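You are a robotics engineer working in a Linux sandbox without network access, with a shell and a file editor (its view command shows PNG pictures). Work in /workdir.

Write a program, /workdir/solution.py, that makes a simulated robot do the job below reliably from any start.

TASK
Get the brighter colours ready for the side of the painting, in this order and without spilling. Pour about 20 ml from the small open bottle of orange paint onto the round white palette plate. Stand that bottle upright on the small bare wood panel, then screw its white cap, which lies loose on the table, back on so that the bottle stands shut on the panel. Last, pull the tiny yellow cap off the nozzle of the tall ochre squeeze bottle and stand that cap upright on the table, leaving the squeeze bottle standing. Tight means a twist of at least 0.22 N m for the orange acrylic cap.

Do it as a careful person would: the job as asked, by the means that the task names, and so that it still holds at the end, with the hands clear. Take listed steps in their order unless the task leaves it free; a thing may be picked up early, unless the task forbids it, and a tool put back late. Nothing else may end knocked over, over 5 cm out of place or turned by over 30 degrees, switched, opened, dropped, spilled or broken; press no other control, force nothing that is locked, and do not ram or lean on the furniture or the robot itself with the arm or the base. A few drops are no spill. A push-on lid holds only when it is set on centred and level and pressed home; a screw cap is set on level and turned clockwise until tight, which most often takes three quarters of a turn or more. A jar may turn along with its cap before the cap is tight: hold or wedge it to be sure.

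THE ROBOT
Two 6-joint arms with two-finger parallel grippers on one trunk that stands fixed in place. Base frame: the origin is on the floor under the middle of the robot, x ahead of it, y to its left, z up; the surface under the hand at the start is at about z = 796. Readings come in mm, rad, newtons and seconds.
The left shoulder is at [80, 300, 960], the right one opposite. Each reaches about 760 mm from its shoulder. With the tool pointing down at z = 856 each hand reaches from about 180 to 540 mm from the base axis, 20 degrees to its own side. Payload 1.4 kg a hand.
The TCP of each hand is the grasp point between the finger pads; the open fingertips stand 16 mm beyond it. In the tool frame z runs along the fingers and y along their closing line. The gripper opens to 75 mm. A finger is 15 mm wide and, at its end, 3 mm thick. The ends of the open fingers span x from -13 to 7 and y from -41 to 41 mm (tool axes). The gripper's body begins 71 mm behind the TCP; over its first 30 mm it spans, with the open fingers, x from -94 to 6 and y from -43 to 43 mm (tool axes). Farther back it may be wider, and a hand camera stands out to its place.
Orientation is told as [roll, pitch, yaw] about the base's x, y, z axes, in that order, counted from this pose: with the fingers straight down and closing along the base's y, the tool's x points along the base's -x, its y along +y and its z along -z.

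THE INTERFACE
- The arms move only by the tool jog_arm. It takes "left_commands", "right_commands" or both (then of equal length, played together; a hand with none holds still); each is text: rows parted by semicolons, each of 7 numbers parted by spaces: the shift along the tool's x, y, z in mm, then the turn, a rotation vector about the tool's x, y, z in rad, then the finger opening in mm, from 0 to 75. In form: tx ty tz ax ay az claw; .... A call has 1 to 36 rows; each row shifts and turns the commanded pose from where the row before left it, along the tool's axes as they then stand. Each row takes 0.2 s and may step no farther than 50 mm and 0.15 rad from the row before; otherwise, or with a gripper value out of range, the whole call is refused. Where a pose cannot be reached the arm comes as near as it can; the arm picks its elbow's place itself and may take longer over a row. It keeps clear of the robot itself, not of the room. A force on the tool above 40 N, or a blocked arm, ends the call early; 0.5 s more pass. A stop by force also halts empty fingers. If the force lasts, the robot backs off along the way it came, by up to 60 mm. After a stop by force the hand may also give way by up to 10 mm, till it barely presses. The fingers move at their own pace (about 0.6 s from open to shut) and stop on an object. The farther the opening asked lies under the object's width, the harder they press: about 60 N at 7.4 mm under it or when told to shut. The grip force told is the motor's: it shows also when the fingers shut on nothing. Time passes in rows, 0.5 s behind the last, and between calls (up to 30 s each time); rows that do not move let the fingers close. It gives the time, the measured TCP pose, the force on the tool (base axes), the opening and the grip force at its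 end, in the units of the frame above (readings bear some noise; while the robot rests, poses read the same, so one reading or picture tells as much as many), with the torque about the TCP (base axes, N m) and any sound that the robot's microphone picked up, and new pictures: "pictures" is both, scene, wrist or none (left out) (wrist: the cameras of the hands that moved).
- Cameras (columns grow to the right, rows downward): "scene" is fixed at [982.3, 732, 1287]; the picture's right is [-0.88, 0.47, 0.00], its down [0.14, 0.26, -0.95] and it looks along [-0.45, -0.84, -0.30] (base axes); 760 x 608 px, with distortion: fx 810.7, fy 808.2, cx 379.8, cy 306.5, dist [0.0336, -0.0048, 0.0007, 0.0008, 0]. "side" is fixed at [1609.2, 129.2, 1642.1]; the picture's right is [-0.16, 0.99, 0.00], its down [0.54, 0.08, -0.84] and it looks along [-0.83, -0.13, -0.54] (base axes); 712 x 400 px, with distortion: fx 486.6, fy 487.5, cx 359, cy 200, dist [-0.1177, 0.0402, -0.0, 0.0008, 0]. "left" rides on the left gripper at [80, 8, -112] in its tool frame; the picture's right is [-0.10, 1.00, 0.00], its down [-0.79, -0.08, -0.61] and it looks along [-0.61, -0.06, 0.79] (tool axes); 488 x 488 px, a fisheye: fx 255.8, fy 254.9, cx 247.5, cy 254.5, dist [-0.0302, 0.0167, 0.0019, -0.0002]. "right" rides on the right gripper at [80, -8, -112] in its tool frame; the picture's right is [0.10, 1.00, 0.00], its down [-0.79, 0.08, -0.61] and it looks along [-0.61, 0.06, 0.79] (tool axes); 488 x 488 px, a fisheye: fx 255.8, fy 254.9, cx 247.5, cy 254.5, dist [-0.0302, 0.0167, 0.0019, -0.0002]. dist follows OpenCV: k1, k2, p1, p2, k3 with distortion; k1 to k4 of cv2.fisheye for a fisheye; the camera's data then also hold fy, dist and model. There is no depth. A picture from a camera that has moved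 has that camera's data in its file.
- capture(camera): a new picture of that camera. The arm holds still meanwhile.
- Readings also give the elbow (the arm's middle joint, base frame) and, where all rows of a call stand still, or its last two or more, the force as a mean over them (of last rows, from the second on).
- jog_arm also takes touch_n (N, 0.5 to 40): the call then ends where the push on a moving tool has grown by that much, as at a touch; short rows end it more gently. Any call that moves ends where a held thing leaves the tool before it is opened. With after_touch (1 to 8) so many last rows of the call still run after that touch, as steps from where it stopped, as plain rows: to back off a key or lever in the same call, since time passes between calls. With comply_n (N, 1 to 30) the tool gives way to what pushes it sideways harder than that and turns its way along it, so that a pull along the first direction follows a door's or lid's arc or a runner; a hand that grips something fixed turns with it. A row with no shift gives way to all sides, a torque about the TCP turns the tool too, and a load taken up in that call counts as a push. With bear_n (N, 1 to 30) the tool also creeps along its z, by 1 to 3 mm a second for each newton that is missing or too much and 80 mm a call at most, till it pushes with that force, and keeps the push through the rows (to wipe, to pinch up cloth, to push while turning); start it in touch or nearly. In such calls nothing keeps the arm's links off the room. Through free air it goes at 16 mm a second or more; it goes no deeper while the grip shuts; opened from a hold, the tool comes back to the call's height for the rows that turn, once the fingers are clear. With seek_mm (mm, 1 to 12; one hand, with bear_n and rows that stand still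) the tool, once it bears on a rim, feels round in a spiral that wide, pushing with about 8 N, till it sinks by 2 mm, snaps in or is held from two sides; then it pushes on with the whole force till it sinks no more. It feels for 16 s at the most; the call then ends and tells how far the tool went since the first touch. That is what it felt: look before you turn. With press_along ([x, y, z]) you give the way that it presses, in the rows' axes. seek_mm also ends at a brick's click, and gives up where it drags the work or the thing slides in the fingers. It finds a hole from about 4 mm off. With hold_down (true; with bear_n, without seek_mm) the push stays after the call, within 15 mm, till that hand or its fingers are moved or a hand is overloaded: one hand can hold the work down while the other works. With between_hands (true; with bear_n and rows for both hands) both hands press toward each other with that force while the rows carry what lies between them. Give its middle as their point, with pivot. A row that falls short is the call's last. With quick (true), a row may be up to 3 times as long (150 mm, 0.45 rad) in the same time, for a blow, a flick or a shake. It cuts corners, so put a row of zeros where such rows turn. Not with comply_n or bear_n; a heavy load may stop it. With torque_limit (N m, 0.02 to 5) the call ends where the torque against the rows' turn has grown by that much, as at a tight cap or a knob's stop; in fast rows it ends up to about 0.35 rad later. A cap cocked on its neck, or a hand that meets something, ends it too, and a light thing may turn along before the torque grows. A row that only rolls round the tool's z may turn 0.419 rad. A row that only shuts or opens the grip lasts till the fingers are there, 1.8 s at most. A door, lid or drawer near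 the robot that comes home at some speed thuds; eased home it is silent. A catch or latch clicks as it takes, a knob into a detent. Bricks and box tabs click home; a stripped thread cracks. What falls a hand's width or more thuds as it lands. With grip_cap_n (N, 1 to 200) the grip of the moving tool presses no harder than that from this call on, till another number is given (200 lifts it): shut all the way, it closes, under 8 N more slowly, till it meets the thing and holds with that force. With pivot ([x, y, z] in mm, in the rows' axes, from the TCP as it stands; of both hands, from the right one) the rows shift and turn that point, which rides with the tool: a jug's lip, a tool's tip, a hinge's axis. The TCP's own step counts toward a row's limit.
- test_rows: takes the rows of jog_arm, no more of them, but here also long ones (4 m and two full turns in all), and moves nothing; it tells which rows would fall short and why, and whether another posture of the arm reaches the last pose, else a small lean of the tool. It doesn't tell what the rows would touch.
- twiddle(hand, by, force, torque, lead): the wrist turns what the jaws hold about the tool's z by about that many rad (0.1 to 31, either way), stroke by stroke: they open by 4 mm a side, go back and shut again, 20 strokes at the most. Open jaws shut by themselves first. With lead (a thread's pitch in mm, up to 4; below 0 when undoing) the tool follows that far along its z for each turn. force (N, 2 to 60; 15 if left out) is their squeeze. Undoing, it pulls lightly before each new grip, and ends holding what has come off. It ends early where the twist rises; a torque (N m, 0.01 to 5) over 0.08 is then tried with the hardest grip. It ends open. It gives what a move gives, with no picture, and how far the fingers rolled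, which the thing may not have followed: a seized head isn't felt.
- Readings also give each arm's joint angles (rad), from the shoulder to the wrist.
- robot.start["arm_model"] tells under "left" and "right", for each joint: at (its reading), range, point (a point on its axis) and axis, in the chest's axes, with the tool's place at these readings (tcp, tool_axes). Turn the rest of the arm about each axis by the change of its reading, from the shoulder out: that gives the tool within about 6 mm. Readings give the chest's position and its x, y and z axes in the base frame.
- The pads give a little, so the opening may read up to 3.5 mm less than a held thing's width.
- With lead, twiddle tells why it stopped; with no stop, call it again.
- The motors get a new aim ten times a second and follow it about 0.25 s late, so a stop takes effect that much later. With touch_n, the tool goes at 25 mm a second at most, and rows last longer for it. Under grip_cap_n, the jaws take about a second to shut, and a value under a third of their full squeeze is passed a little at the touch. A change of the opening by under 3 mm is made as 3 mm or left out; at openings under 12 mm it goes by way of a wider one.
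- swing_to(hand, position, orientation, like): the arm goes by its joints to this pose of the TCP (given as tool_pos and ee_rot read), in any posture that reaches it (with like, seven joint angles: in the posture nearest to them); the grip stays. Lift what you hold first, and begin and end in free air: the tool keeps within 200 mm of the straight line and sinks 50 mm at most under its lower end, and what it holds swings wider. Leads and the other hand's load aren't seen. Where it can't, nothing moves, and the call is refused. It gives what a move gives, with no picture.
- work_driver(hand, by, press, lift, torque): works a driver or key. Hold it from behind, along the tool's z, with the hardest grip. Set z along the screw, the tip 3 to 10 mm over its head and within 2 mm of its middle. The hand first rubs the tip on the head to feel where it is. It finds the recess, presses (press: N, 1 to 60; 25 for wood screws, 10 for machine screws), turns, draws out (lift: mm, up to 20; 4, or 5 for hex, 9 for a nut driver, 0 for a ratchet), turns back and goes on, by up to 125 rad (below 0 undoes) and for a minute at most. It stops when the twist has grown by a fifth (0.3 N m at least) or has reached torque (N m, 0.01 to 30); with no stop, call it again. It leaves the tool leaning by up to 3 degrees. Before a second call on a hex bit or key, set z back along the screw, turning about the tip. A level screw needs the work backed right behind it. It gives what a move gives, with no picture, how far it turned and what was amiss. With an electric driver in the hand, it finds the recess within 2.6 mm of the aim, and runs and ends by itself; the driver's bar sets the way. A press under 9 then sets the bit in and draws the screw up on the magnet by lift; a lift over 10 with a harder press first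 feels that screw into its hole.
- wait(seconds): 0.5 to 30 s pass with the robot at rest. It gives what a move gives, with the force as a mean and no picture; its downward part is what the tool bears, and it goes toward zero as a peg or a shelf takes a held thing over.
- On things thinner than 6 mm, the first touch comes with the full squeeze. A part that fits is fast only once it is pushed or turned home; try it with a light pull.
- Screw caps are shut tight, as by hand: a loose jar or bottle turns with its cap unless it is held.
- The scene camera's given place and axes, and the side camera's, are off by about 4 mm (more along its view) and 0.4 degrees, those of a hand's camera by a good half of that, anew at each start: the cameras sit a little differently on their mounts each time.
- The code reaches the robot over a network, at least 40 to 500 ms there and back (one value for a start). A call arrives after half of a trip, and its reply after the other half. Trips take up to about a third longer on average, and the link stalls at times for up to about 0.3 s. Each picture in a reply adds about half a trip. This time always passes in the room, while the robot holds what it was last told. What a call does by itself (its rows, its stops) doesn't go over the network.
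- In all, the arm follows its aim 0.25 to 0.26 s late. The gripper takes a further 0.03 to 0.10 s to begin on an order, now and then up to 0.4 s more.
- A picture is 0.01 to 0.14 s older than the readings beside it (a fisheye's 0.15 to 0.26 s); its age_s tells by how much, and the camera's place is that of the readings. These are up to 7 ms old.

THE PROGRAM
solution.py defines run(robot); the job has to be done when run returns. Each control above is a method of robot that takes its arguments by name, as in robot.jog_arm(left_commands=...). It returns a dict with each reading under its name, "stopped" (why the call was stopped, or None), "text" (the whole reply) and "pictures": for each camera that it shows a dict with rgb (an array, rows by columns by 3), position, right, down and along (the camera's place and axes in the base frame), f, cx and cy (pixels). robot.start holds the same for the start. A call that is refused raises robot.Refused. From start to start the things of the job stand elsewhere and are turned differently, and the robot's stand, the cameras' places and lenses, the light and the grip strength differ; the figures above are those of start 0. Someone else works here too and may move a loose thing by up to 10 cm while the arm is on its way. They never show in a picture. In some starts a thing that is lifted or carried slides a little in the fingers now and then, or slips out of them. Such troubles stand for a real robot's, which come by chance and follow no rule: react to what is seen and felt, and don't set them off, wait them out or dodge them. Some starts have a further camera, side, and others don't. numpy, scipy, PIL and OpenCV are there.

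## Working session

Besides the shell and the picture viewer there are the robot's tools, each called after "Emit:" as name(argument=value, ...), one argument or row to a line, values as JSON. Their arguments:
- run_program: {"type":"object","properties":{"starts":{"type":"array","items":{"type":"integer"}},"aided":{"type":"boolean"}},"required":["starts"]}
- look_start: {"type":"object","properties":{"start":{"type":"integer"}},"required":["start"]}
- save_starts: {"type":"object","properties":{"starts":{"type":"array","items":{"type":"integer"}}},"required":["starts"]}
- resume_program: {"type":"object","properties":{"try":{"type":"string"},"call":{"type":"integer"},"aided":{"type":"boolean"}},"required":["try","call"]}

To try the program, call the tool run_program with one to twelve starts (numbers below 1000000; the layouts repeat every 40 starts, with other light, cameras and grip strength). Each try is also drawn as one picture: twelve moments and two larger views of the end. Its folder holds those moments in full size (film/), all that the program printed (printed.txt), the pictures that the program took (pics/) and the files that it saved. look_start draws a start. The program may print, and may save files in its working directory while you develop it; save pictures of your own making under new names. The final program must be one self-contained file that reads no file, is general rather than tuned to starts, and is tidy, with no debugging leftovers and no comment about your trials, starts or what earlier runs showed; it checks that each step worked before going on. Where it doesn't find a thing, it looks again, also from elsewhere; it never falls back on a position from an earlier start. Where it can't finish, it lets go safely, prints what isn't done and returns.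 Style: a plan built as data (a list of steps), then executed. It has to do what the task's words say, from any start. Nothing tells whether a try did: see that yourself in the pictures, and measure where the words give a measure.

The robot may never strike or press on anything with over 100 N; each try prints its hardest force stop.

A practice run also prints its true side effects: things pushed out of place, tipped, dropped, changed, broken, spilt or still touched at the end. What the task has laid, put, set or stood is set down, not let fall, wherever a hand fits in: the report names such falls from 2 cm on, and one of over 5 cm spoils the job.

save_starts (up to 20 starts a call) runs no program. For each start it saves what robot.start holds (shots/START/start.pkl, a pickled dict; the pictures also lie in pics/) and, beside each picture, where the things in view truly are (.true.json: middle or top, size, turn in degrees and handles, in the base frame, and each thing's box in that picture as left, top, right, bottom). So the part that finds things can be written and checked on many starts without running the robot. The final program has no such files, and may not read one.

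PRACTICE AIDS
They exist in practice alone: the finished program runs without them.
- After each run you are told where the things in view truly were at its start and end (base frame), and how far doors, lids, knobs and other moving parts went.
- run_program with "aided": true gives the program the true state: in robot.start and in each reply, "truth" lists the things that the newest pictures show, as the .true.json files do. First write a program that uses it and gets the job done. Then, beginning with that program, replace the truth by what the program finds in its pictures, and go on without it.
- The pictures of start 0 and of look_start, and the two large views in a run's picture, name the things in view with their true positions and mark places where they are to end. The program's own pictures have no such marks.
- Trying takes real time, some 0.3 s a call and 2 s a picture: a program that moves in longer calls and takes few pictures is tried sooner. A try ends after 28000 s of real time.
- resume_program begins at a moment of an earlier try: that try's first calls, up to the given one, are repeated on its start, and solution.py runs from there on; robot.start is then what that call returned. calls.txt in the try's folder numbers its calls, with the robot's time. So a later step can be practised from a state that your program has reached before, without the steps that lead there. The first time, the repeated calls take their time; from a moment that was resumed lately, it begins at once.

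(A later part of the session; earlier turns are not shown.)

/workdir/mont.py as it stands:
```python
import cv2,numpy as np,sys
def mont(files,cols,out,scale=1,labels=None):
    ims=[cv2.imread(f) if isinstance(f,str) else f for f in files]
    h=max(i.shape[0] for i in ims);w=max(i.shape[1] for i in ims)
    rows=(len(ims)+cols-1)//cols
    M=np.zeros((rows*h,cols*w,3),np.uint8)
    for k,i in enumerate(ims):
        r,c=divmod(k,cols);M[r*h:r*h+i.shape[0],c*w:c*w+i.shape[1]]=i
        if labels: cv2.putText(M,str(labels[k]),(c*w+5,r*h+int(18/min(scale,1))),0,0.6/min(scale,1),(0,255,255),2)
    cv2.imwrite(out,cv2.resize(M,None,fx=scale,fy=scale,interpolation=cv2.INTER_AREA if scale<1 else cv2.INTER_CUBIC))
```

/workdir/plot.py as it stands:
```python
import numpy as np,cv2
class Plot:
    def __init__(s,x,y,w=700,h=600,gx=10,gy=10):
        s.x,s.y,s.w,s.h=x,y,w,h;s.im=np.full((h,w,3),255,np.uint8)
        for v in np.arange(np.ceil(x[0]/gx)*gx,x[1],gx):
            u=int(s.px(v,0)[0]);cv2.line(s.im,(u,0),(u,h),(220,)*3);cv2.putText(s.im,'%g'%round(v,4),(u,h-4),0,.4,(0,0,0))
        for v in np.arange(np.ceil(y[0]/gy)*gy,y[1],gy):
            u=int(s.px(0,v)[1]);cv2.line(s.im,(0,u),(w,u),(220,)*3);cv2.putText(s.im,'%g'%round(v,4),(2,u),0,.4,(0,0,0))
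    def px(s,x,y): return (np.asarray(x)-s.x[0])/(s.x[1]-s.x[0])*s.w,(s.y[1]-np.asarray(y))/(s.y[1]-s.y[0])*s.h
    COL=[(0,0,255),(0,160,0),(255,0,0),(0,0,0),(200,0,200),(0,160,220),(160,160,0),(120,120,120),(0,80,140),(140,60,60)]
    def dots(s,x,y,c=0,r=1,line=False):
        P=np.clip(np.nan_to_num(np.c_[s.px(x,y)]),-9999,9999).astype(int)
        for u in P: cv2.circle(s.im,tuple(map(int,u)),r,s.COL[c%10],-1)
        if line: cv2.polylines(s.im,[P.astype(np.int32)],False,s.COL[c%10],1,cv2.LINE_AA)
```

```bash
cd /workdir; cat src/80_caps.py src/90_run.py
```

```text
# ---------------------------------------------------------------- the two caps

# How a cap is taken from above: the tool's dips (the best first), the fingers' opening and force,
# the point of the tool that comes to lie on the cap's axis, and how far over its rim.
Pinch = namedtuple("Pinch", "dips opening force point rise")
PINCHES = {"cap": Pinch((50,), 50, 30, (0, 0, 10), 11.7),
           "tip": Pinch((46, 39, 32, 25), 32, 15, (3, 0, 11.3), 7.65)}
TABLE_DIP = 44                      # with less, the hand's camera would touch the table
SEAT_DEPTH = 9.0                    # how far the white cap sinks over the neck before it is turned
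SEAT_TRIES = (0, -1.5, 1.5, -3, 3, 0, -4.5, 4.5, -2, 2)   # mm along the camera's view, where it errs most
HANDS_APART = 120                   # degrees between the hands' headings; with less they touch
SCREW_DIPS, SCREW_FORCE, SCREW_OPENING = (50, 60), 50, 42
SNUG_TWIST, TIGHT_TWIST = 0.35, 0.55    # N m
GIVE = 16                           # degrees by which the two arms yield to that twist, at most
TIP_PULL = 3.0                      # newtons


def pinched(name, foot, heading, dip):
    """The tool pose at which the fingers lie round a cap that stands on foot."""
    pinch, axes = PINCHES[name], aim(heading, dip)
    return pose(foot + pinch.rise * UP - axes @ pinch.point, axes)


def from_above(tool):
    """Tool poses that lead from above to a given one."""
    back = -unit(tool[:3, 2] * [1, 1, 0])
    return [shifted(tool, 65 * UP + 35 * back), shifted(tool, 24 * UP + 8 * back), tool]


def pinch_cap(job, name, host, rim):
    """Close the right hand on a cap whose rim() goes with the place of the thing named host."""
    arm, pinch, shape = job.right, PINCHES[name], THINGS[name].shape
    trials = [(heading, dip) for heading in range(-80, 101, 5) for dip in pinch.dips]
    costs = np.array([0.4 * (pinch.dips[0] - dip) for _, dip in trials])
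    for _ in range(4):
        job.find(host)
        ways = [from_above(pinched(name, rim(), *trial)) for trial in trials]
        index = job.best(arm, ways, costs, f"reach the {name}", opening=pinch.opening, ignore=("table", host))
        arm.opening = pinch.opening
        job.travel(arm, ways[index][0])
        if job.approach(arm, host, lambda: from_above(pinched(name, rim(), *trials[index])), 1.4):
            arm.grip(0, pinch.force)
            if job.holds(name) and abs(arm.tool[2, 3] - pinched(name, rim(), *trials[index])[2, 3]) < 2.3:
                job.belief.put(name, pose(rim() + UP * shape.height / 2), spread(1.5, 1), "right")
                return
            arm.grip(pinch.opening)
            arm.go(*from_above(arm.goal)[1::-1], pace=12)
    raise Failed(f"the fingers did not close on the {name}")


def mouth(job):
    return carry(job.belief.place("bottle"), UP * BOTTLE.height / 2)


def take_cap(job):
    if job.belief.holder["cap"]:
        return
    if np.linalg.norm(job.belief.at("cap") - mouth(job)) < 35:
        job.belief.loosen("cap", spread(6, 3))
        if job.sight.track(job.look("right"), "cap"):
            return
    pinch_cap(job, "cap", "cap", lambda: foot_of(job, "cap"))
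    if job.free_spot is None:
        job.free_spot = job.belief.at("cap") * [1, 1, 0] + TABLE_Z * UP
    job.right.go(shifted(job.right.goal, 30 * UP), pace=8)
    job.check_hold("cap")


def free_headings(job):
    """The right hand's headings, falling, at which it stays clear of the left hand on the bottle."""
    return range(120, min(int(heading_of(job.left.tool)) + HANDS_APART, 70), -5)


def seat_cap(job):
    """Lower the cap over the neck; if it lands on the lip, try a little farther back or ahead."""
    if not job.belief.holder["cap"]:
        return

    def over_mouth(height, heading, ahead=0):
        return stood(job, "cap", mouth(job) + height * UP + ahead * level(heading), heading)

    def sunk():
        return mouth(job)[2] - foot_of(job, "cap")[2] > 0.6 * SEAT_DEPTH

    arm, headings = job.right, free_headings(job)
    ways = [[over_mouth(height, heading) for height in (30, -SEAT_DEPTH)] for heading in headings]
    heading = headings[job.best(arm, ways, -0.15 * np.array(headings), "set the cap on",
                                enough=20, ignore=("table", "bottle", "left"))]
    job.travel(arm, over_mouth(30, heading), pace=15)
    for height in (30, 15, 6):
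        arm.go(over_mouth(height, heading), pace=10)
        job.sight.track(job.check_hold("cap"), "bottle")
    for ahead in SEAT_TRIES:
        arm.go(over_mouth(8, heading), over_mouth(5, heading, ahead), pace=5)
        arm.settle(over_mouth(5, heading, ahead), 1)
        arm.go(over_mouth(-SEAT_DEPTH - 4, heading, ahead), pace=4)
        job.check_hold("cap")
        if sunk():
            return
    arm.go(over_mouth(30, heading), pace=10)
    raise Failed("the cap did not sink over the neck")


def choose_stroke(job):
    """The tool's dip, and the first and last heading of a wide clockwise stroke that has room."""
    headings, strokes = free_headings(job), {}
    for dip in SCREW_DIPS:
        ways = np.array([from_above(pinched("cap", mouth(job) - SEAT_DEPTH * UP, heading, dip))[1:]
                         for heading in headings])
        merits = job.merits(job.right, ways, enough=20, opening=SCREW_OPENING,
                            ignore=("table", "bottle", "cap", "left"))
        for first in range(len(headings)):
            for last in range(first + 5, min(first + 15, len(headings))):
                width = 22 * np.log(last - first)
                strokes[dip, headings[first], headings[last]] = merits[first:last + 1].min() + width
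    return max(strokes, key=strokes.get)


def screw_cap(job):
    """Turn the cap by strokes of the whole arm round its axis, and at the end by small steps.

    It is tight once it stands the twist from a new grip without turning along.
    """
    arm, belief = job.right, job.belief
    dip, first, last = choose_stroke(job)
    snug, idle = False, []

    def round_cap(headings, push=0):
        return [pinched("cap", foot_of(job, "cap") - push * UP, heading, dip) for heading in headings]

    def twist():
        return arm.reply["right_wrist_torque"][2] - np.median(idle[:3] or [0])

    job.release(arm, "cap", foot_of(job, "cap")[2], SCREW_OPENING)
    arm.go(*round_cap([heading_of(arm.tool)]), pace=10)
    problem = "the cap did not get tight"
    for _ in range(int(900 / (first - last))):
        arm.go(*round_cap(np.linspace(heading_of(arm.tool), first, 10)))
        job.sight.track(job.look("right"), "cap")
        arm.settle(round_cap([first])[0], 2.5)
        arm.grip(0, SCREW_FORCE)
        if not job.holds("cap"):
            problem = "the fingers missed the cap"
            break
        if snug:
            for heading in range(first - 2, last - 1, -2):
                arm.go(*round_cap([heading], 3))
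                if twist() > TIGHT_TWIST:
                    break
            snug = twist() > SNUG_TWIST
            if twist() > TIGHT_TWIST and first - heading <= GIVE:
                print(f"The white cap is tight: it stood a twist of {twist():.2f} N m.")
                problem = None
                break
        else:
            arm.go(*round_cap([first - 2], 6))
            stopped = arm.follow(round_cap(range(first - 4, last - 1, -2), 6), torque_limit=SNUG_TWIST)
            snug = stopped or twist() > SNUG_TWIST
            idle += [] if snug else [arm.reply["right_wrist_torque"][2]]
        arm.grip(SCREW_OPENING)
        belief.loosen("cap", spread(1, 0.2))
    arm.grip(SCREW_OPENING)
    arm.go(*from_above(arm.goal)[1::-1], pace=12)
    if problem:
        raise Failed(problem)


def let_go_of_bottle(job):
    arm = job.left
    arm.grip(OPEN)
    arm.go(*side_way(foot_of(job, "bottle"), heading_of(arm.tool), "left")[1::-1], pace=12)
    job.travel(arm, job.left_home)
    check_on_panel(job)


def pull_tip(job):
    arm = job.right
    for _ in range(3):
        pinch_cap(job, "tip", "squeeze",
                  lambda: carry(job.belief.place("squeeze"), UP * (SQUEEZE.height / 2 - TIP.height)))
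        grasp = arm.goal
        arm.go(shifted(grasp, 8 * UP), pace=1.5, load=TIP_PULL)
        arm.go(shifted(grasp, 30 * UP), pace=3, load=0)
        if job.holds("tip"):
            view = job.look("right")
            fits = [fit_outline(view, SQUEEZE, shifted(job.belief.seen(view, "squeeze"), rise * UP), spread(4, 2))
                    for rise in (0, arm.tool[2, 3] - grasp[2, 3])]
            standing, lifted = (fit.share if fit else 0 for fit in fits)
            if standing >= lifted:
                job.check_hold("tip")
                return
            arm.go(grasp, pace=3)
        job.release(arm, "tip", TABLE_Z + SQUEEZE.height - TIP.height, PINCHES["tip"].opening)
        arm.go(*from_above(grasp)[1::-1], pace=12)
    raise Failed("the yellow cap did not come off")


def stand_cap(job, name):
    """Stand a cap that the right hand holds on the table, near where the white cap lay."""
    arm, belief, shape = job.right, job.belief, THINGS[name].shape
    if not belief.holder[name]:
        raise Failed(f"the {name} is no longer in the hand")
    dip = max(np.degrees(np.arcsin(-belief.in_hand(name)[2, 2])), TABLE_DIP)

    def over_spot(height, spot, heading):
        axes = aim(heading, dip)
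        place = pose(axes=axes) @ belief.in_hand(name)
        return pose(spot + height * UP - place[:3, 3] - (shape.hull(place)[:, 2].min() - place[2, 3]) * UP, axes)

    spots = [job.free_spot] + [job.free_spot + 20 * level(heading) for heading in range(0, 360, 60)]
    trials = [(spot, heading) for spot in spots for heading in range(-80, 101, 10)]
    costs = np.array([0.5 * np.linalg.norm(spot - job.free_spot) for spot, _ in trials])
    trial = trials[job.best(arm, [from_above(over_spot(0, *trial)) for trial in trials], costs,
                            f"stand the {name} on the table", opening=PINCHES[name].opening, ignore=("table",))]
    job.travel(arm, over_spot(50, *trial), pace=15)
    for height in (50, 12):
        arm.go(over_spot(height, *trial), pace=10)
        job.check_hold(name)
    arm.settle(over_spot(8, *trial), 2)
    for depth in (3, 7, 11, 15):
        arm.go(over_spot(-depth, *trial), pace=3)
        ahead = arm.tool[2, 3] - arm.goal[2, 3]
        if ahead > 4:
            break
    arm.go(shifted(arm.goal, (ahead - 1.5) * UP), pace=3)
    job.release(arm, name, TABLE_Z, PINCHES[name].opening)
    for _ in range(3):
        arm.go(shifted(arm.goal, 25 * UP), pace=8)
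        fit = fit_outline(job.look("right"), shape, belief.place(name), spread(2, 2), 6)
        if fit and fit.share >= 0.7:
            return
    raise Failed(f"the {name} is not seen standing upright")


def withdraw(job):
    job.right.go(shifted(job.right.goal, 50 * UP), pace=15)
    job.make_way()


# ---------------------------------------------------------------- the plan

# back: how many steps to go back after a failure; steps that are done already pass at once.
Step = namedtuple("Step", "title action arguments back")
PLAN = [
    Step("find the things", survey, {}, 0),
    Step("take the orange bottle", take_bottle, {}, 0),
    Step("pour 20 ml on the plate", pour, {"millilitres": 20}, 1),
    Step("stand the bottle on the panel", stand_bottle, {}, 2),
    Step("hold the bottle with the left hand", hold_bottle, {}, 0),
    Step("take the white cap", take_cap, {}, 0),
    Step("set the white cap on the neck", seat_cap, {}, 1),
    Step("screw the white cap tight", screw_cap, {}, 2),
    Step("let go of the bottle", let_go_of_bottle, {}, 0),
    Step("pull the yellow cap off", pull_tip, {}, 0),
    Step("stand the yellow cap on the table", stand_cap, {"name": "tip"}, 0),
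    Step("take the hands away", withdraw, {}, 0),
]
SETBACKS = 5


def recover(job):
    """After a setback: open the right hand if it has lost its load, and draw it back."""
    arm, belief = job.right, job.belief
    for name in job.carried():
        if not job.holds(name):
            arm.load = 0
            job.release(arm, name, THINGS[name].floor, OPEN if name == "bottle" else PINCHES[name].opening)
            belief.loosen(name, spread([6, 6, 1], 0))
            back = -level(heading_of(arm.goal))
            arm.go(shifted(arm.goal, 70 * back + 10 * UP if name == "bottle" else 20 * back + 40 * UP), pace=12)


def put_down(job):
    """Give up safely: set down what is carried and take both hands away."""
    for name in job.carried():
        if name == "bottle":
            stand_bottle(job)
        else:
            stand_cap(job, name)
    if job.left.opening < OPEN:
        let_go_of_bottle(job)
    withdraw(job)


def attempt(job, title, action, arguments):
    """Do one step; tell whether it worked."""
    try:
        action(job, **arguments)
    except (Failed, job.robot.Refused) as error:
        print(f"Could not {title}: {error}.")
        return False
    return True


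def run(robot):
    job, index, setbacks = Job(robot), 0, 0
    while index < len(PLAN):
        step = PLAN[index]
        if attempt(job, step.title, step.action, step.arguments):
            index += 1
            continue
        setbacks += 1
        attempt(job, "draw back", recover, {})
        if setbacks > SETBACKS:
            attempt(job, "let go safely", put_down, {})
            print("Not done:", "; ".join(later.title for later in PLAN[index:]) + ".")
            return
        index -= step.back
    print("All done.")
```

```bash
cd /workdir; cat runs/030_start388/printed.txt | head -30; wc -l runs/030_start388/trace.txt; awk '/^== find/,/^== pour/' runs/030_start388/trace.txt | cut -c1-170 | sed 's/cmd-q.*off/off/' | head -90
```

```text
  (call 20) Could not take the orange bottle: the right arm was stopped: stopped in row 7 (right hand): the held thing left the tool; the commanded pose is now the measured one.
  (call 44) Could not pour 20 ml on the plate: the right arm was stopped: stopped in row 4 (right hand): the arm was blocked; the commanded pose is now the measured one.
About 21 ml of paint lie on the plate.
  (call 188) Could not take the white cap: the right arm was stopped: stopped in row 4 (right hand): the force on the tool passed its limit at 40 N (the readings are from after the stop); the commanded pose is now the measured one.
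The white cap is tight: it stood a twist of 0.68 N m.
  (call 290) Could not let go of the bottle: the bottle was not found.
  (call 310) Could not let go of the bottle: the bottle was not found.
  (call 330) Could not let go of the bottle: the bottle was not found.
Not done: let go of the bottle; pull the yellow cap off; stand the yellow cap on the table; take the hands away.
641 runs/030_start388/trace.txt
== find the things call 0
   fuse #0 left left share 1.00 n 118 [-4.2  1.4 -0.8 -0.1 -0.1  0.2] 
   fuse #0 right right share 1.00 n 118 [ 0.5 -2.5  0.8 -0.1 -0.2  0. ] 
   fuse #0 right room share 0.46 n 172 [ 0.   0.  -0.   1.3 -3.3 -1.3] 
   put bottle [462.7 -20.2 871.5] {}
   fuse #0 scene bottle share 1.00 n 127 [-5.3 -4.2 -4.9  1.3 -1.  -0.1] 
   put squeeze [ 532.4 -337.1  905.1] {}
   fuse #0 scene squeeze share 0.90 n 133 [ 3.6  5.   3.  -1.7  1.2 -0. ] 
   put plate [ 744.8 -149.   827.5] {}
   fuse #0 scene plate share 1.00 n 95 [-0.6 -1.  -4.   1.8 -0.1 -0. ] 
   put panel [ 454.9 -213.2  804.5] {}
   put pail [ 784. -368.  856.] {}
   put roll [ 608.  -404.   939.5] {}
   fuse #0 right bottle share 1.00 n 72 [-1.7  2.3 -3.6  0.9 -1.   0.2] 
   notice #0 right squeeze no []
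   notice #0 right plate no []
   fuse #0 right panel share 1.00 n 73 [-2.2 -3.6 -2.1 -0.3 -1.  -1.6] 
   put cap [ 446.7 -311.3  808. ] {}
   fuse #0 right cap share 0.99 n 83 [ 0.9 -0.  -6.  -1.2  0.1 -0.2] 
   put pail [ 784. -368.  856.] {}
   put roll [ 608.  -404.   939.5] {}
 #1 r t 5.9 tcp [ 369.4 -304.1  974.1] off [ 3.2 -0.6  2.7  0.  -0.4  0.1]
   fuse #2 scene bottle share 1.00 n 129 [-2.4 -1.9 -1.4  0.8 -0.5 -0. ] 
   fuse #2 scene squeeze share 0.93 n 136 [ 2.8  3.7  1.6 -1.2  0.9  0. ] 
   route [[400.0, -270.0, 1080.0]]
 #3 r t 8.6 tcp [ 400.5 -269.7 1077.5] off [-0.5 -0.3  2.5 -0.2 -0.2  0.1]
   fuse #4 right right share 1.00 n 118 [-0.4 -0.1 -0.1  0.  -0.2 -0.1] 
   fuse #4 right room share 0.35 n 159 [ 0.   0.   0.   0.2  0.6 -0.2] 
   fuse #4 right bottle share 0.98 n 128 [ 3.1 -4.1  8.   0.7 -2.1  0.7] 
   fuse #4 right squeeze share 0.96 n 107 [-2.7  1.8 12.4 -0.6 -3.2 -0.1] 
   fuse #4 right plate share 0.99 n 88 [-1.5 -2.4 -2.   0.8 -0.9 -0.2] 
   fuse #4 right panel share 1.00 n 92 [ 6.7  1.2 -1.7 -0.5  0.5  0.5] 
   fuse #4 right cap share 0.93 n 78 [ 1.2  1.  -3.2  1.1 -1.3  0.6] 
   put pail [ 792. -352.  856.] {}
   put roll [ 608.  -404.   939.5] {}
   fuse #5 scene bottle share 1.00 n 129 [-1.1 -1.1 -0.6  0.9 -0.6 -0. ] 
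   fuse #5 scene squeeze share 0.93 n 138 [ 1.9  2.9  1.3 -1.6  1.3  0.1] 
   route [[420.0, -130.0, 1060.0]]
 #6 r t 12.5 tcp [ 419.3 -128.5 1060.4] off [ 0.7 -1.5 -0.4 -0.2  0.2 -0.3]
   fuse #7 right right share 1.00 n 118 [-0.  -0.1  0.3 -0.2 -0.2 -0.1] 
   fuse #7 right room share 0.31 n 129 [0.  0.  0.  1.3 0.4 0.3] 
   fuse #7 right bottle share 0.94 n 104 [-1.3  3.5  1.5  0.7 -1.  -0. ] 
   fuse #7 right squeeze share 0.95 n 143 [-2.7  1.9 -0.6 -1.3 -1.3  0.1] 
   fuse #7 right plate share 1.00 n 95 [-3.6 -2.4 -0.2  0.3  0.5  0.2] 
   fuse #7 right panel share 1.00 n 83 [ 1.6 -3.2 -2.3  0.3 -0.  -0.3] 
   fuse #7 right cap share 0.93 n 80 [-0.1 -1.6 -2.1 -0.6 -0.6  0. ] 
   put pail [ 792. -352.  856.] {}
   put roll [ 632.  -364.   939.5] {}
   fuse #8 scene bottle share 1.00 n 129 [-0.8 -1.  -0.4  0.8 -0.6  0. ] 
   fuse #8 scene squeeze share 0.94 n 139 [ 2.4  4.   1.9 -1.5  1.  -0.1] 
   route [[440.0, -340.0, 1060.0]]
 #9 r t 16.9 tcp [ 439.6 -339.9 1062.7] off [ 0.4 -0.1 -2.7 -0.2  0.2  0.1]
   fuse #10 right right share 0.98 n 116 [-0.1 -0.4  0.2  0.  -0.2  0. ] 
   fuse #10 right room share 0.38 n 178 [ 0.   0.   0.   1.4 -0.2  0.2] 
   fuse #10 right bottle share 0.99 n 132 [  2.  -10.4  -5.2   0.5  -1.5   0.4] 
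   fuse #10 right squeeze share 0.99 n 127 [ 1.6 -0.6  3.5 -0.7 -0.5  0.2] 
   fuse #10 right plate share 1.00 n 66 [-0.9 -1.3  1.5  0.6 -0.3 -0.1] 
   fuse #10 right panel share 1.00 n 92 [-1.4  1.5 -0.1 -2.5 -1.4 -0.7] 
   fuse #10 right cap share 1.00 n 84 [ 3.6  1.9 -5.9  4.7 -9.1  0.5] REJECTED
   fuse #10 right cap share 1.00 n 84 [  7.2   3.9 -17.2   4.5  -8.8   0.4] REJECTED
   put cap [ 446.6 -310.3  808. ] {}
   fuse #10 right cap share 1.00 n 84 [  2.5   1.3 -20.    4.6  -8.8   0.3] REJECTED
   put pail [ 792. -352.  856.] {}
   put roll [ 632.  -364.   939.5] {}
   put pail [ 788. -352.  856.] {}
   put roll [ 628.  -368.   939.5] {}
-- err  | 42s l[0. 0. 0. 0. 0. 0.] r[ 0.1  0.   0.2  3.3 -1.2 -1. ]
== take the orange bottle call 11
   fuse #12 scene bottle share 1.00 n 129 [-0.1 -0.6  0.1  0.8 -0.7  0. ] 
   fuse #12 scene squeeze share 0.92 n 135 [ 2.1  3.5  1.5 -0.8  0.5 -0.1] 
   route [[427.0, -89.0, 922.0]]
 #13 r t 23.2 tcp [428.8 -89.4 920.3] off [-1.7  0.4  1.8 -0.2  0.3  0.3]
   fuse #14 right right share 0.95 n 112 [-0.3 -0.4  0.1  0.  -0.2 -0.1] 
   fuse #14 right room share 0.38 n 145 [ 0.   0.  -0.  -0.4 -0.9 -0.4] 
   fuse #14 right bottle share 0.98 n 128 [-4.7  0.5  6.1 -2.5  1.1  0. ] 
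 #15 r t 25.3 tcp [433.6 -67.4 895.3] off [ 0.1  0.5  0.3 -0.2  0.2 -0.2]
   fuse #16 right right share 0.83 n 98 [-0.4 -0.2  0.  -0.  -0.2 -0. ] 
   fuse #16 right room share 0.38 n 128 [ 0.  -0.  -0.   0.3 -0.2 -0.1] 
   fuse #16 right bottle share 0.95 n 121 [-0.4 -0.8  0.6 -1.5  0.8  0. ] 
 #17 r t 27.9 tcp [455.4 -20.5 890. ] off [-0.6 -1.3 -2.4 -0.2  0.4 -0.2]
   fuse #18 right room share 0.34 n 120 [ 0.  -0.   0.   0.1 -0.1 -1. ] 
   fuse #18 right bottle share 0.92 n 109 [ 0.4 -0.   0.8 -1.1  0.3  0. ] 
 #19 r t 30.2 tcp [455.4 -20.4 889.3] cmd-q [ 0.1  0.2 -0.  -0.2 -0.2  0.2] gap 47.0 F [-1.4, -1.5, 1.1] M [-0.03, 0.0, 0.01] {'grip_cap_n': 45} 
   put bottle [454.7 -21.5 872.1] ('right',)
 #20 r t 32.9 tcp [461.5 -16.6 970.3] cmd-q [-0.  0.  0.  0. -0. -0.] gap 3.5 F [1.8, 0.4, -0.3] M [0.01, -0.09, 0.07]  stopped in row 7 (right hand): the held thing left
FAILED the right arm was stopped: stopped in row 7 (right hand): the held thing left the tool; the commanded pose is now the measured one
-- err  | 18s l[0. 0. 0. 0. 0. 0.] r[ 0.3  0.3  0.1  3.6 -1.4 -0.9]
 #21 r t 35.0 tcp [461.5 -16.3 970. ] cmd-q [-0.  -0.  -0.   0.1  0.  -0. ] gap 75.0 F [-0.1, 0.3, -0.1] M [-0.01, -0.07, -0.01] {'grip_cap_n': 20} 
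   put bottle [461.6 -17.  871.5] {}
 #22 r t 37.2 tcp [431.8 -79.4 979.9] off [ 0.6 -0.9  0.4 -0.1 -0.4  0.2]
```

```bash
cd /workdir; cat dev/trace.py; cat core.py; cat sm.py | head -50
```

```text
# ======== practice only ========
import pickle as _pk, threading as _th, os as _os, sys as _sys, faulthandler as _fh, time as _tm, traceback as _tb, copy as _cp
np.set_printoptions(suppress=True,precision=1,linewidth=200)
_NAMES={'bottle':'orange acrylic bottle','squeeze':'yellow paint squeeze bottle','cap':'orange acrylic cap','panel':'bare wood panel','plate':'palette plate','roll':'paper towel roll','tip':'nozzle cap','pail':'water pail'}
_LOG=[];_TRUTH={};_J=[None];_N=[0];_BASE=[0];_OUT=[]
def _p(*a): _OUT.append(' '.join(str(x) for x in a))
class _Spy:
    def __init__(s,r): s._r=r;s.start=r.start;s.Refused=r.Refused;s._note('start',{},r.start)
    def _note(s,k,kw,r):
        for t in r.get('truth',[]) or []: _TRUTH[t['name']]=t
        r=dict(r)
        if 'pictures' in r: r['pictures']={n:{**p,'rgb':cv2.imencode('.png',p['rgb'])[1]} for n,p in r['pictures'].items()}
        _LOG.append(('call',k,kw,r))
    def __getattr__(s,k):
        def f(**kw):
            r=getattr(s._r,k)(**kw);_N[0]+=1;s._note(k,kw,r);return r
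        return f
def _wrap(cls,name,after):
    f=getattr(cls,name)
    def g(self,*a,**k):
        r=f(self,*a,**k);after(self,r,*a,**k);return r
    setattr(cls,name,g)
def _a_send(s,r,*a,**k):
    qc=solve(s.hand,s.command)[0];_LOG.append(('send',s.hand,qc,s.joints,s.drag.copy(),s.load,r))
    _p(' #%d'%_N[0],s.hand[0],'t',s.reply['time'],'tcp',s.tool[:3,3],'cmd-q',np.degrees(qc-s.joints),'gap',s.gap,'F',s.reply[s.hand+'_wrist_force'],'M',s.reply[s.hand+'_wrist_torque'],{a:b for a,b in k.items() if a!='rest'} or '',r or '')
_wrap(Arm,'send',_a_send)
def _a_go(s,r,*g,**k): _OUT[-1]+=' off %s'%(difference(g[-1],s.tool)*[1,1,1,57.3,57.3,57.3])
_wrap(Arm,'go',_a_go)
_fuse=Belief.fuse
def _fuse2(s,view,name,fit,floor,gate=25.):
    m=difference(fit.pose,s.seen(view,name))*[1,1,1,57.3,57.3,57.3];r=_fuse(s,view,name,fit,floor,gate)
    _p('   fuse #%d'%_N[0],view.name,name,'share %.2f n %d'%(fit.share,fit.count),m,'' if r else 'REJECTED');_LOG.append(('fuse',_N[0],view.name,name,fit,r));return r
Belief.fuse=_fuse2
def _a_notice(s,r,view,name):
    if not r:_p('   notice #%d'%_N[0],view.name,name,'no',[(round(o.weight,2),o.fit.pose[:2,3].round().tolist()) for o in s.sightings[name] if o.view is view])
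_wrap(Sight,'notice',_a_notice)
_wrap(Belief,'put',lambda s,r,name,place,*a,**k:_p('   put',name,place[:3,3],a[1:] or k))
_wrap(Space,'route',lambda s,r,*a,**k:_p('   route',[x[:3,3].round().tolist() for x in r]))
_init=Job.__init__
def _init2(s,r): _J[0]=s;_init(s,r)
Job.__init__=_init2
def _errors():
    b=_J[0].belief;o=[]
    for n in b.base:
        t=_TRUTH.get(_NAMES.get(n))
        if t and 'centre' in t: o.append('%s %s'%(n,(b.at(n)-t['centre']).round().astype(int).tolist()))
    return ' '.join(o)
def _stepper(title,step):
    def f(job,**k):
        st={a:v for a,v in vars(job).items() if a not in('robot','arms','left','right','space','sight')}
        arms={h:{a:v for a,v in vars(m).items() if a not in('robot','belief','reply')} for h,m in job.arms.items()}
        _LOG.append(('state',title,_N[0],_pk.dumps(({a:(vars(v) if a=='belief' else v) for a,v in st.items()},arms,set(job.sight.sure)))))
        _p('==',title,'call',_N[0]);t=_tm.time();c=_N[0]
        try: return step(job,**k)
        except Failed as e: _p('FAILED',e);print('  (call %d)'%_N[0],end=' ');raise
        finally:
            _p('-- err',_errors(),'| %.0fs'%(_tm.time()-t),*[h[0]+str(np.degrees(job.belief.part(h+' joints'))) for h in HANDS])
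    return f
PLAN=[Step(p[0],_stepper(*p[:2]),*p[2:]) for p in PLAN]
_run=run
def _save():
    open('trace.txt','w').write('\n'.join(_OUT)+'\n');_pk.dump([tuple(tuple(v) if isinstance(v,Fit) else v for v in e) for e in _LOG],open('log.pkl','wb'))
def run(robot,_limit=2400):
    def bark():
        print('WATCHDOG',flush=True);_save();_fh.dump_traceback(file=_sys.__stderr__);_os._exit(3)
    for x in(_LOG,_OUT,_TRUTH):x.clear()
    _N[0]=_BASE[0];tm=_th.Timer(_limit,bark);tm.daemon=True;tm.start()
    try: _run(_Spy(robot))
    except Exception: print(_tb.format_exc()[-1200:]);_p(_tb.format_exc())
    finally: tm.cancel();_save()
_pop=paint_on_plate
def paint_on_plate(job,view):
    r=_pop(job,view);_p('   paint',r and round(r,1),'lean %.1f'%lean(job.belief.place('bottle')));return r
def lean(a): return np.degrees(np.arccos(np.clip(a[2,2],-1,1)))
import glob,pickle,json,time,sys
for _f in sorted(glob.glob('/workdir/src/*.py')): exec(compile(open(_f).read(),_f,'exec'))
from mont import mont
from plot import Plot
np.set_printoptions(suppress=True,precision=2,linewidth=170)
def bgr(a): return np.ascontiguousarray(a[...,::-1])
def T0(s):
    T={}
    for f in glob.glob(f'/workdir/shots/{s}/pics/*.true.json'):
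        for t in json.load(open(f))['things']: T[t['name']]=t
    return T
def shot(s): return pickle.load(open(f'/workdir/shots/{s}/start.pkl','rb'))
def draw(im,view,shape,place,col=(0,255,0),k=1,o=(0,0)):
    for u in view.pixel(shape.outline(place,view.eye)[0]): cv2.circle(im,tuple(np.round(((u-o)*k+(k-1)/2)*16).astype(int).tolist()),12,col,-1,cv2.LINE_AA,4)
def crop(view,c,half,k,fits=()):
    u=np.round(view.pixel(c)).astype(int)-half;im=cv2.warpAffine(bgr(view.rgb),np.array([[k,0,-u[0]*k+(k-1)/2],[0,k,-u[1]*k+(k-1)/2]],float),(int(2*half*k),)*2,flags=cv2.INTER_CUBIC)
    for i,(sh,pl) in enumerate(fits): draw(im,view,sh,pl,[(0,255,0),(255,0,255),(255,255,0)][i%3],k,u)
    return im
NAMES={'bottle':'orange acrylic bottle','squeeze':'yellow paint squeeze bottle','cap':'orange acrylic cap','panel':'bare wood panel','plate':'palette plate','roll':'paper towel roll'}
def ideal(s):
    "a Job whose belief holds the truth"
    class R: start=shot(s)
    j=Job(R);t=T0(s)
    for n,k in THINGS.items():
        if n=='tip':continue
        c=np.array(t[NAMES[n]]['centre']) if n!='pail' else np.array(t['palette plate']['centre'])+([50,-196,40] if s!=24 else [-196,-50,40])
        j.belief.put(n,pose([c[0],c[1],k.floor+k.shape.height/2],rot(UP*np.radians(t[NAMES[n]]['yaw'] if n=='panel' else 0))),spread(3 if n not in('roll','pail') else 10,1));j.sight.sure.add(n)
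    return j
def setarm(j,h,T,gap=None):
    a=j.arms[h];a.joints=solve(h,T)[0];j.belief.moved(h,a.joints)
    if gap:a.gap=gap
def log(run): return pickle.load(open(f'/workdir/runs/{run}/log.pkl','rb'))
def pic(p): return {**p,'rgb':cv2.imdecode(p['rgb'],1)}
def calls(run):
    "call number -> (name, kw, reply)"
    return [e[1:] for e in log(run) if e[0]=='call']
def img(C,n,cam): return bgr(pic(C[n][2]['pictures'][cam])['rgb'])
class Stop(BaseException):pass
class Replay:
    "returns the logged replies in order"
    class Refused(Exception):pass
    def __init__(s,run,n,last):
        s.C=calls(run);s.first=s.n=n;s.last=last;s.base=([e[2] for e in log(run) if e[0]=='state'] or [0])[0]
        s.start=s.reply(0)
    def reply(s,i):
        r=dict(s.C[i][2]);r['pictures']={k:pic(p) for k,p in r.get('pictures',{}).items()};return r
    def __getattr__(s,k):
        def f(**kw):
            s.n+=1
            if s.n>s.last or s.n-s.base>=len(s.C) or s.C[s.n-s.base][0]!=k: raise Stop((s.n,k))
            return s.reply(s.n-s.base)
        return f
def restore(run,title,last=9999):
    e=[e for e in log(run) if e[0]=='state' and e[1].startswith(title)][0]
    r=Replay(run,e[2],last);j=Job(r);st,arms,sure=pickle.loads(e[3])
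    for a,v in st.items():
        if a=='belief': vars(j.belief).update(v)
        else: setattr(j,a,v)
    for h,d in arms.items(): vars(j.arms[h]).update(d)
    j.sight.sure=set(sure);return j
def play(j,step,**k):
    try: step(j,**k)
    except (Stop,Failed) as e: print('stop',repr(e))
def lean(a): return np.degrees(np.arccos(np.clip(a[2,2],-1,1)))
"sm.py RUNPREFIX: one summary per run"
import sys,glob,re
for d in sorted(glob.glob(f'/workdir/runs/{sys.argv[1]}*/trace.txt')):
    t=open(d).read();parts=re.split(r'^== ',t,flags=re.M)[1:];o=[]
    for p in parts:
        title=p.split(' call')[0];L=p.split('\n');sends=[l for l in L if l.startswith(' #')]
        k={'find the':'sv','take the orange':'tb','pour':'po','stand the bottle':'sb','hold':'hb','take the white':'tc','set the':'seat','screw':'scr','let go':'lg','pull':'pt','stand the yellow':'st','take the hands':'w'}
        s=[v for a,v in k.items() if title.startswith(a)][0]+str(len(sends))
        rej=[l.split()[3][:3] for l in L if 'REJECTED' in l and ' room ' not in l and 'scene' not in l and 'side' not in l]
        no=[l.split()[3][:3] for l in L if l.startswith('   notice') and (' right ' in l or ' left ' in l)] if not s.startswith('sv') else []
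        puts=[l.split()[1][:3] for l in L if l.startswith('   put') and '{}' in l] if s[:2] not in('sv',) else []
        if s[:2] in('sb','sc','st'): puts=puts[1:]
        if rej: s+=' R:'+','.join(rej)
        if no: s+=' N:'+','.join(no)
        if puts: s+=' P:'+','.join(puts)
        if s[:2]=='po':
            v=[l.split() for l in L if l.startswith('   paint')];s+=' ['+' '.join(x[1] for x in v if x[1]!='0' and x[1]!='0.0')+' @'+(v[-2][3] if len(v)>1 else '')+']'
        if s[:4]=="seat": s+=" taps%d"%(p.count("fuse")and sum(1 for l in sends if " off " in l and float(l.split("off [")[1].split()[2])<-6))
        if s[:3]=='scr':
            s+=' str%d'%p.count("'grip_cap_n': 50")+' Mz'+str([round(float(re.search(r'M \[[^]]*, ([-\d.]+)\]',l).group(1)),1) for l in sends if 'torque_limit' in l or float(re.search(r'M \[[^]]*, ([-\d.]+)\]',l).group(1))>.28][-7:]).replace(' ','')
        if 'stopped in' in p and s[:3]!='scr': s+=' STOP'
        if 'FAILED' in p: s+=' FAILED'
        o.append(s)
    print(d.split('/')[-2][4:],' | '.join(o))
```

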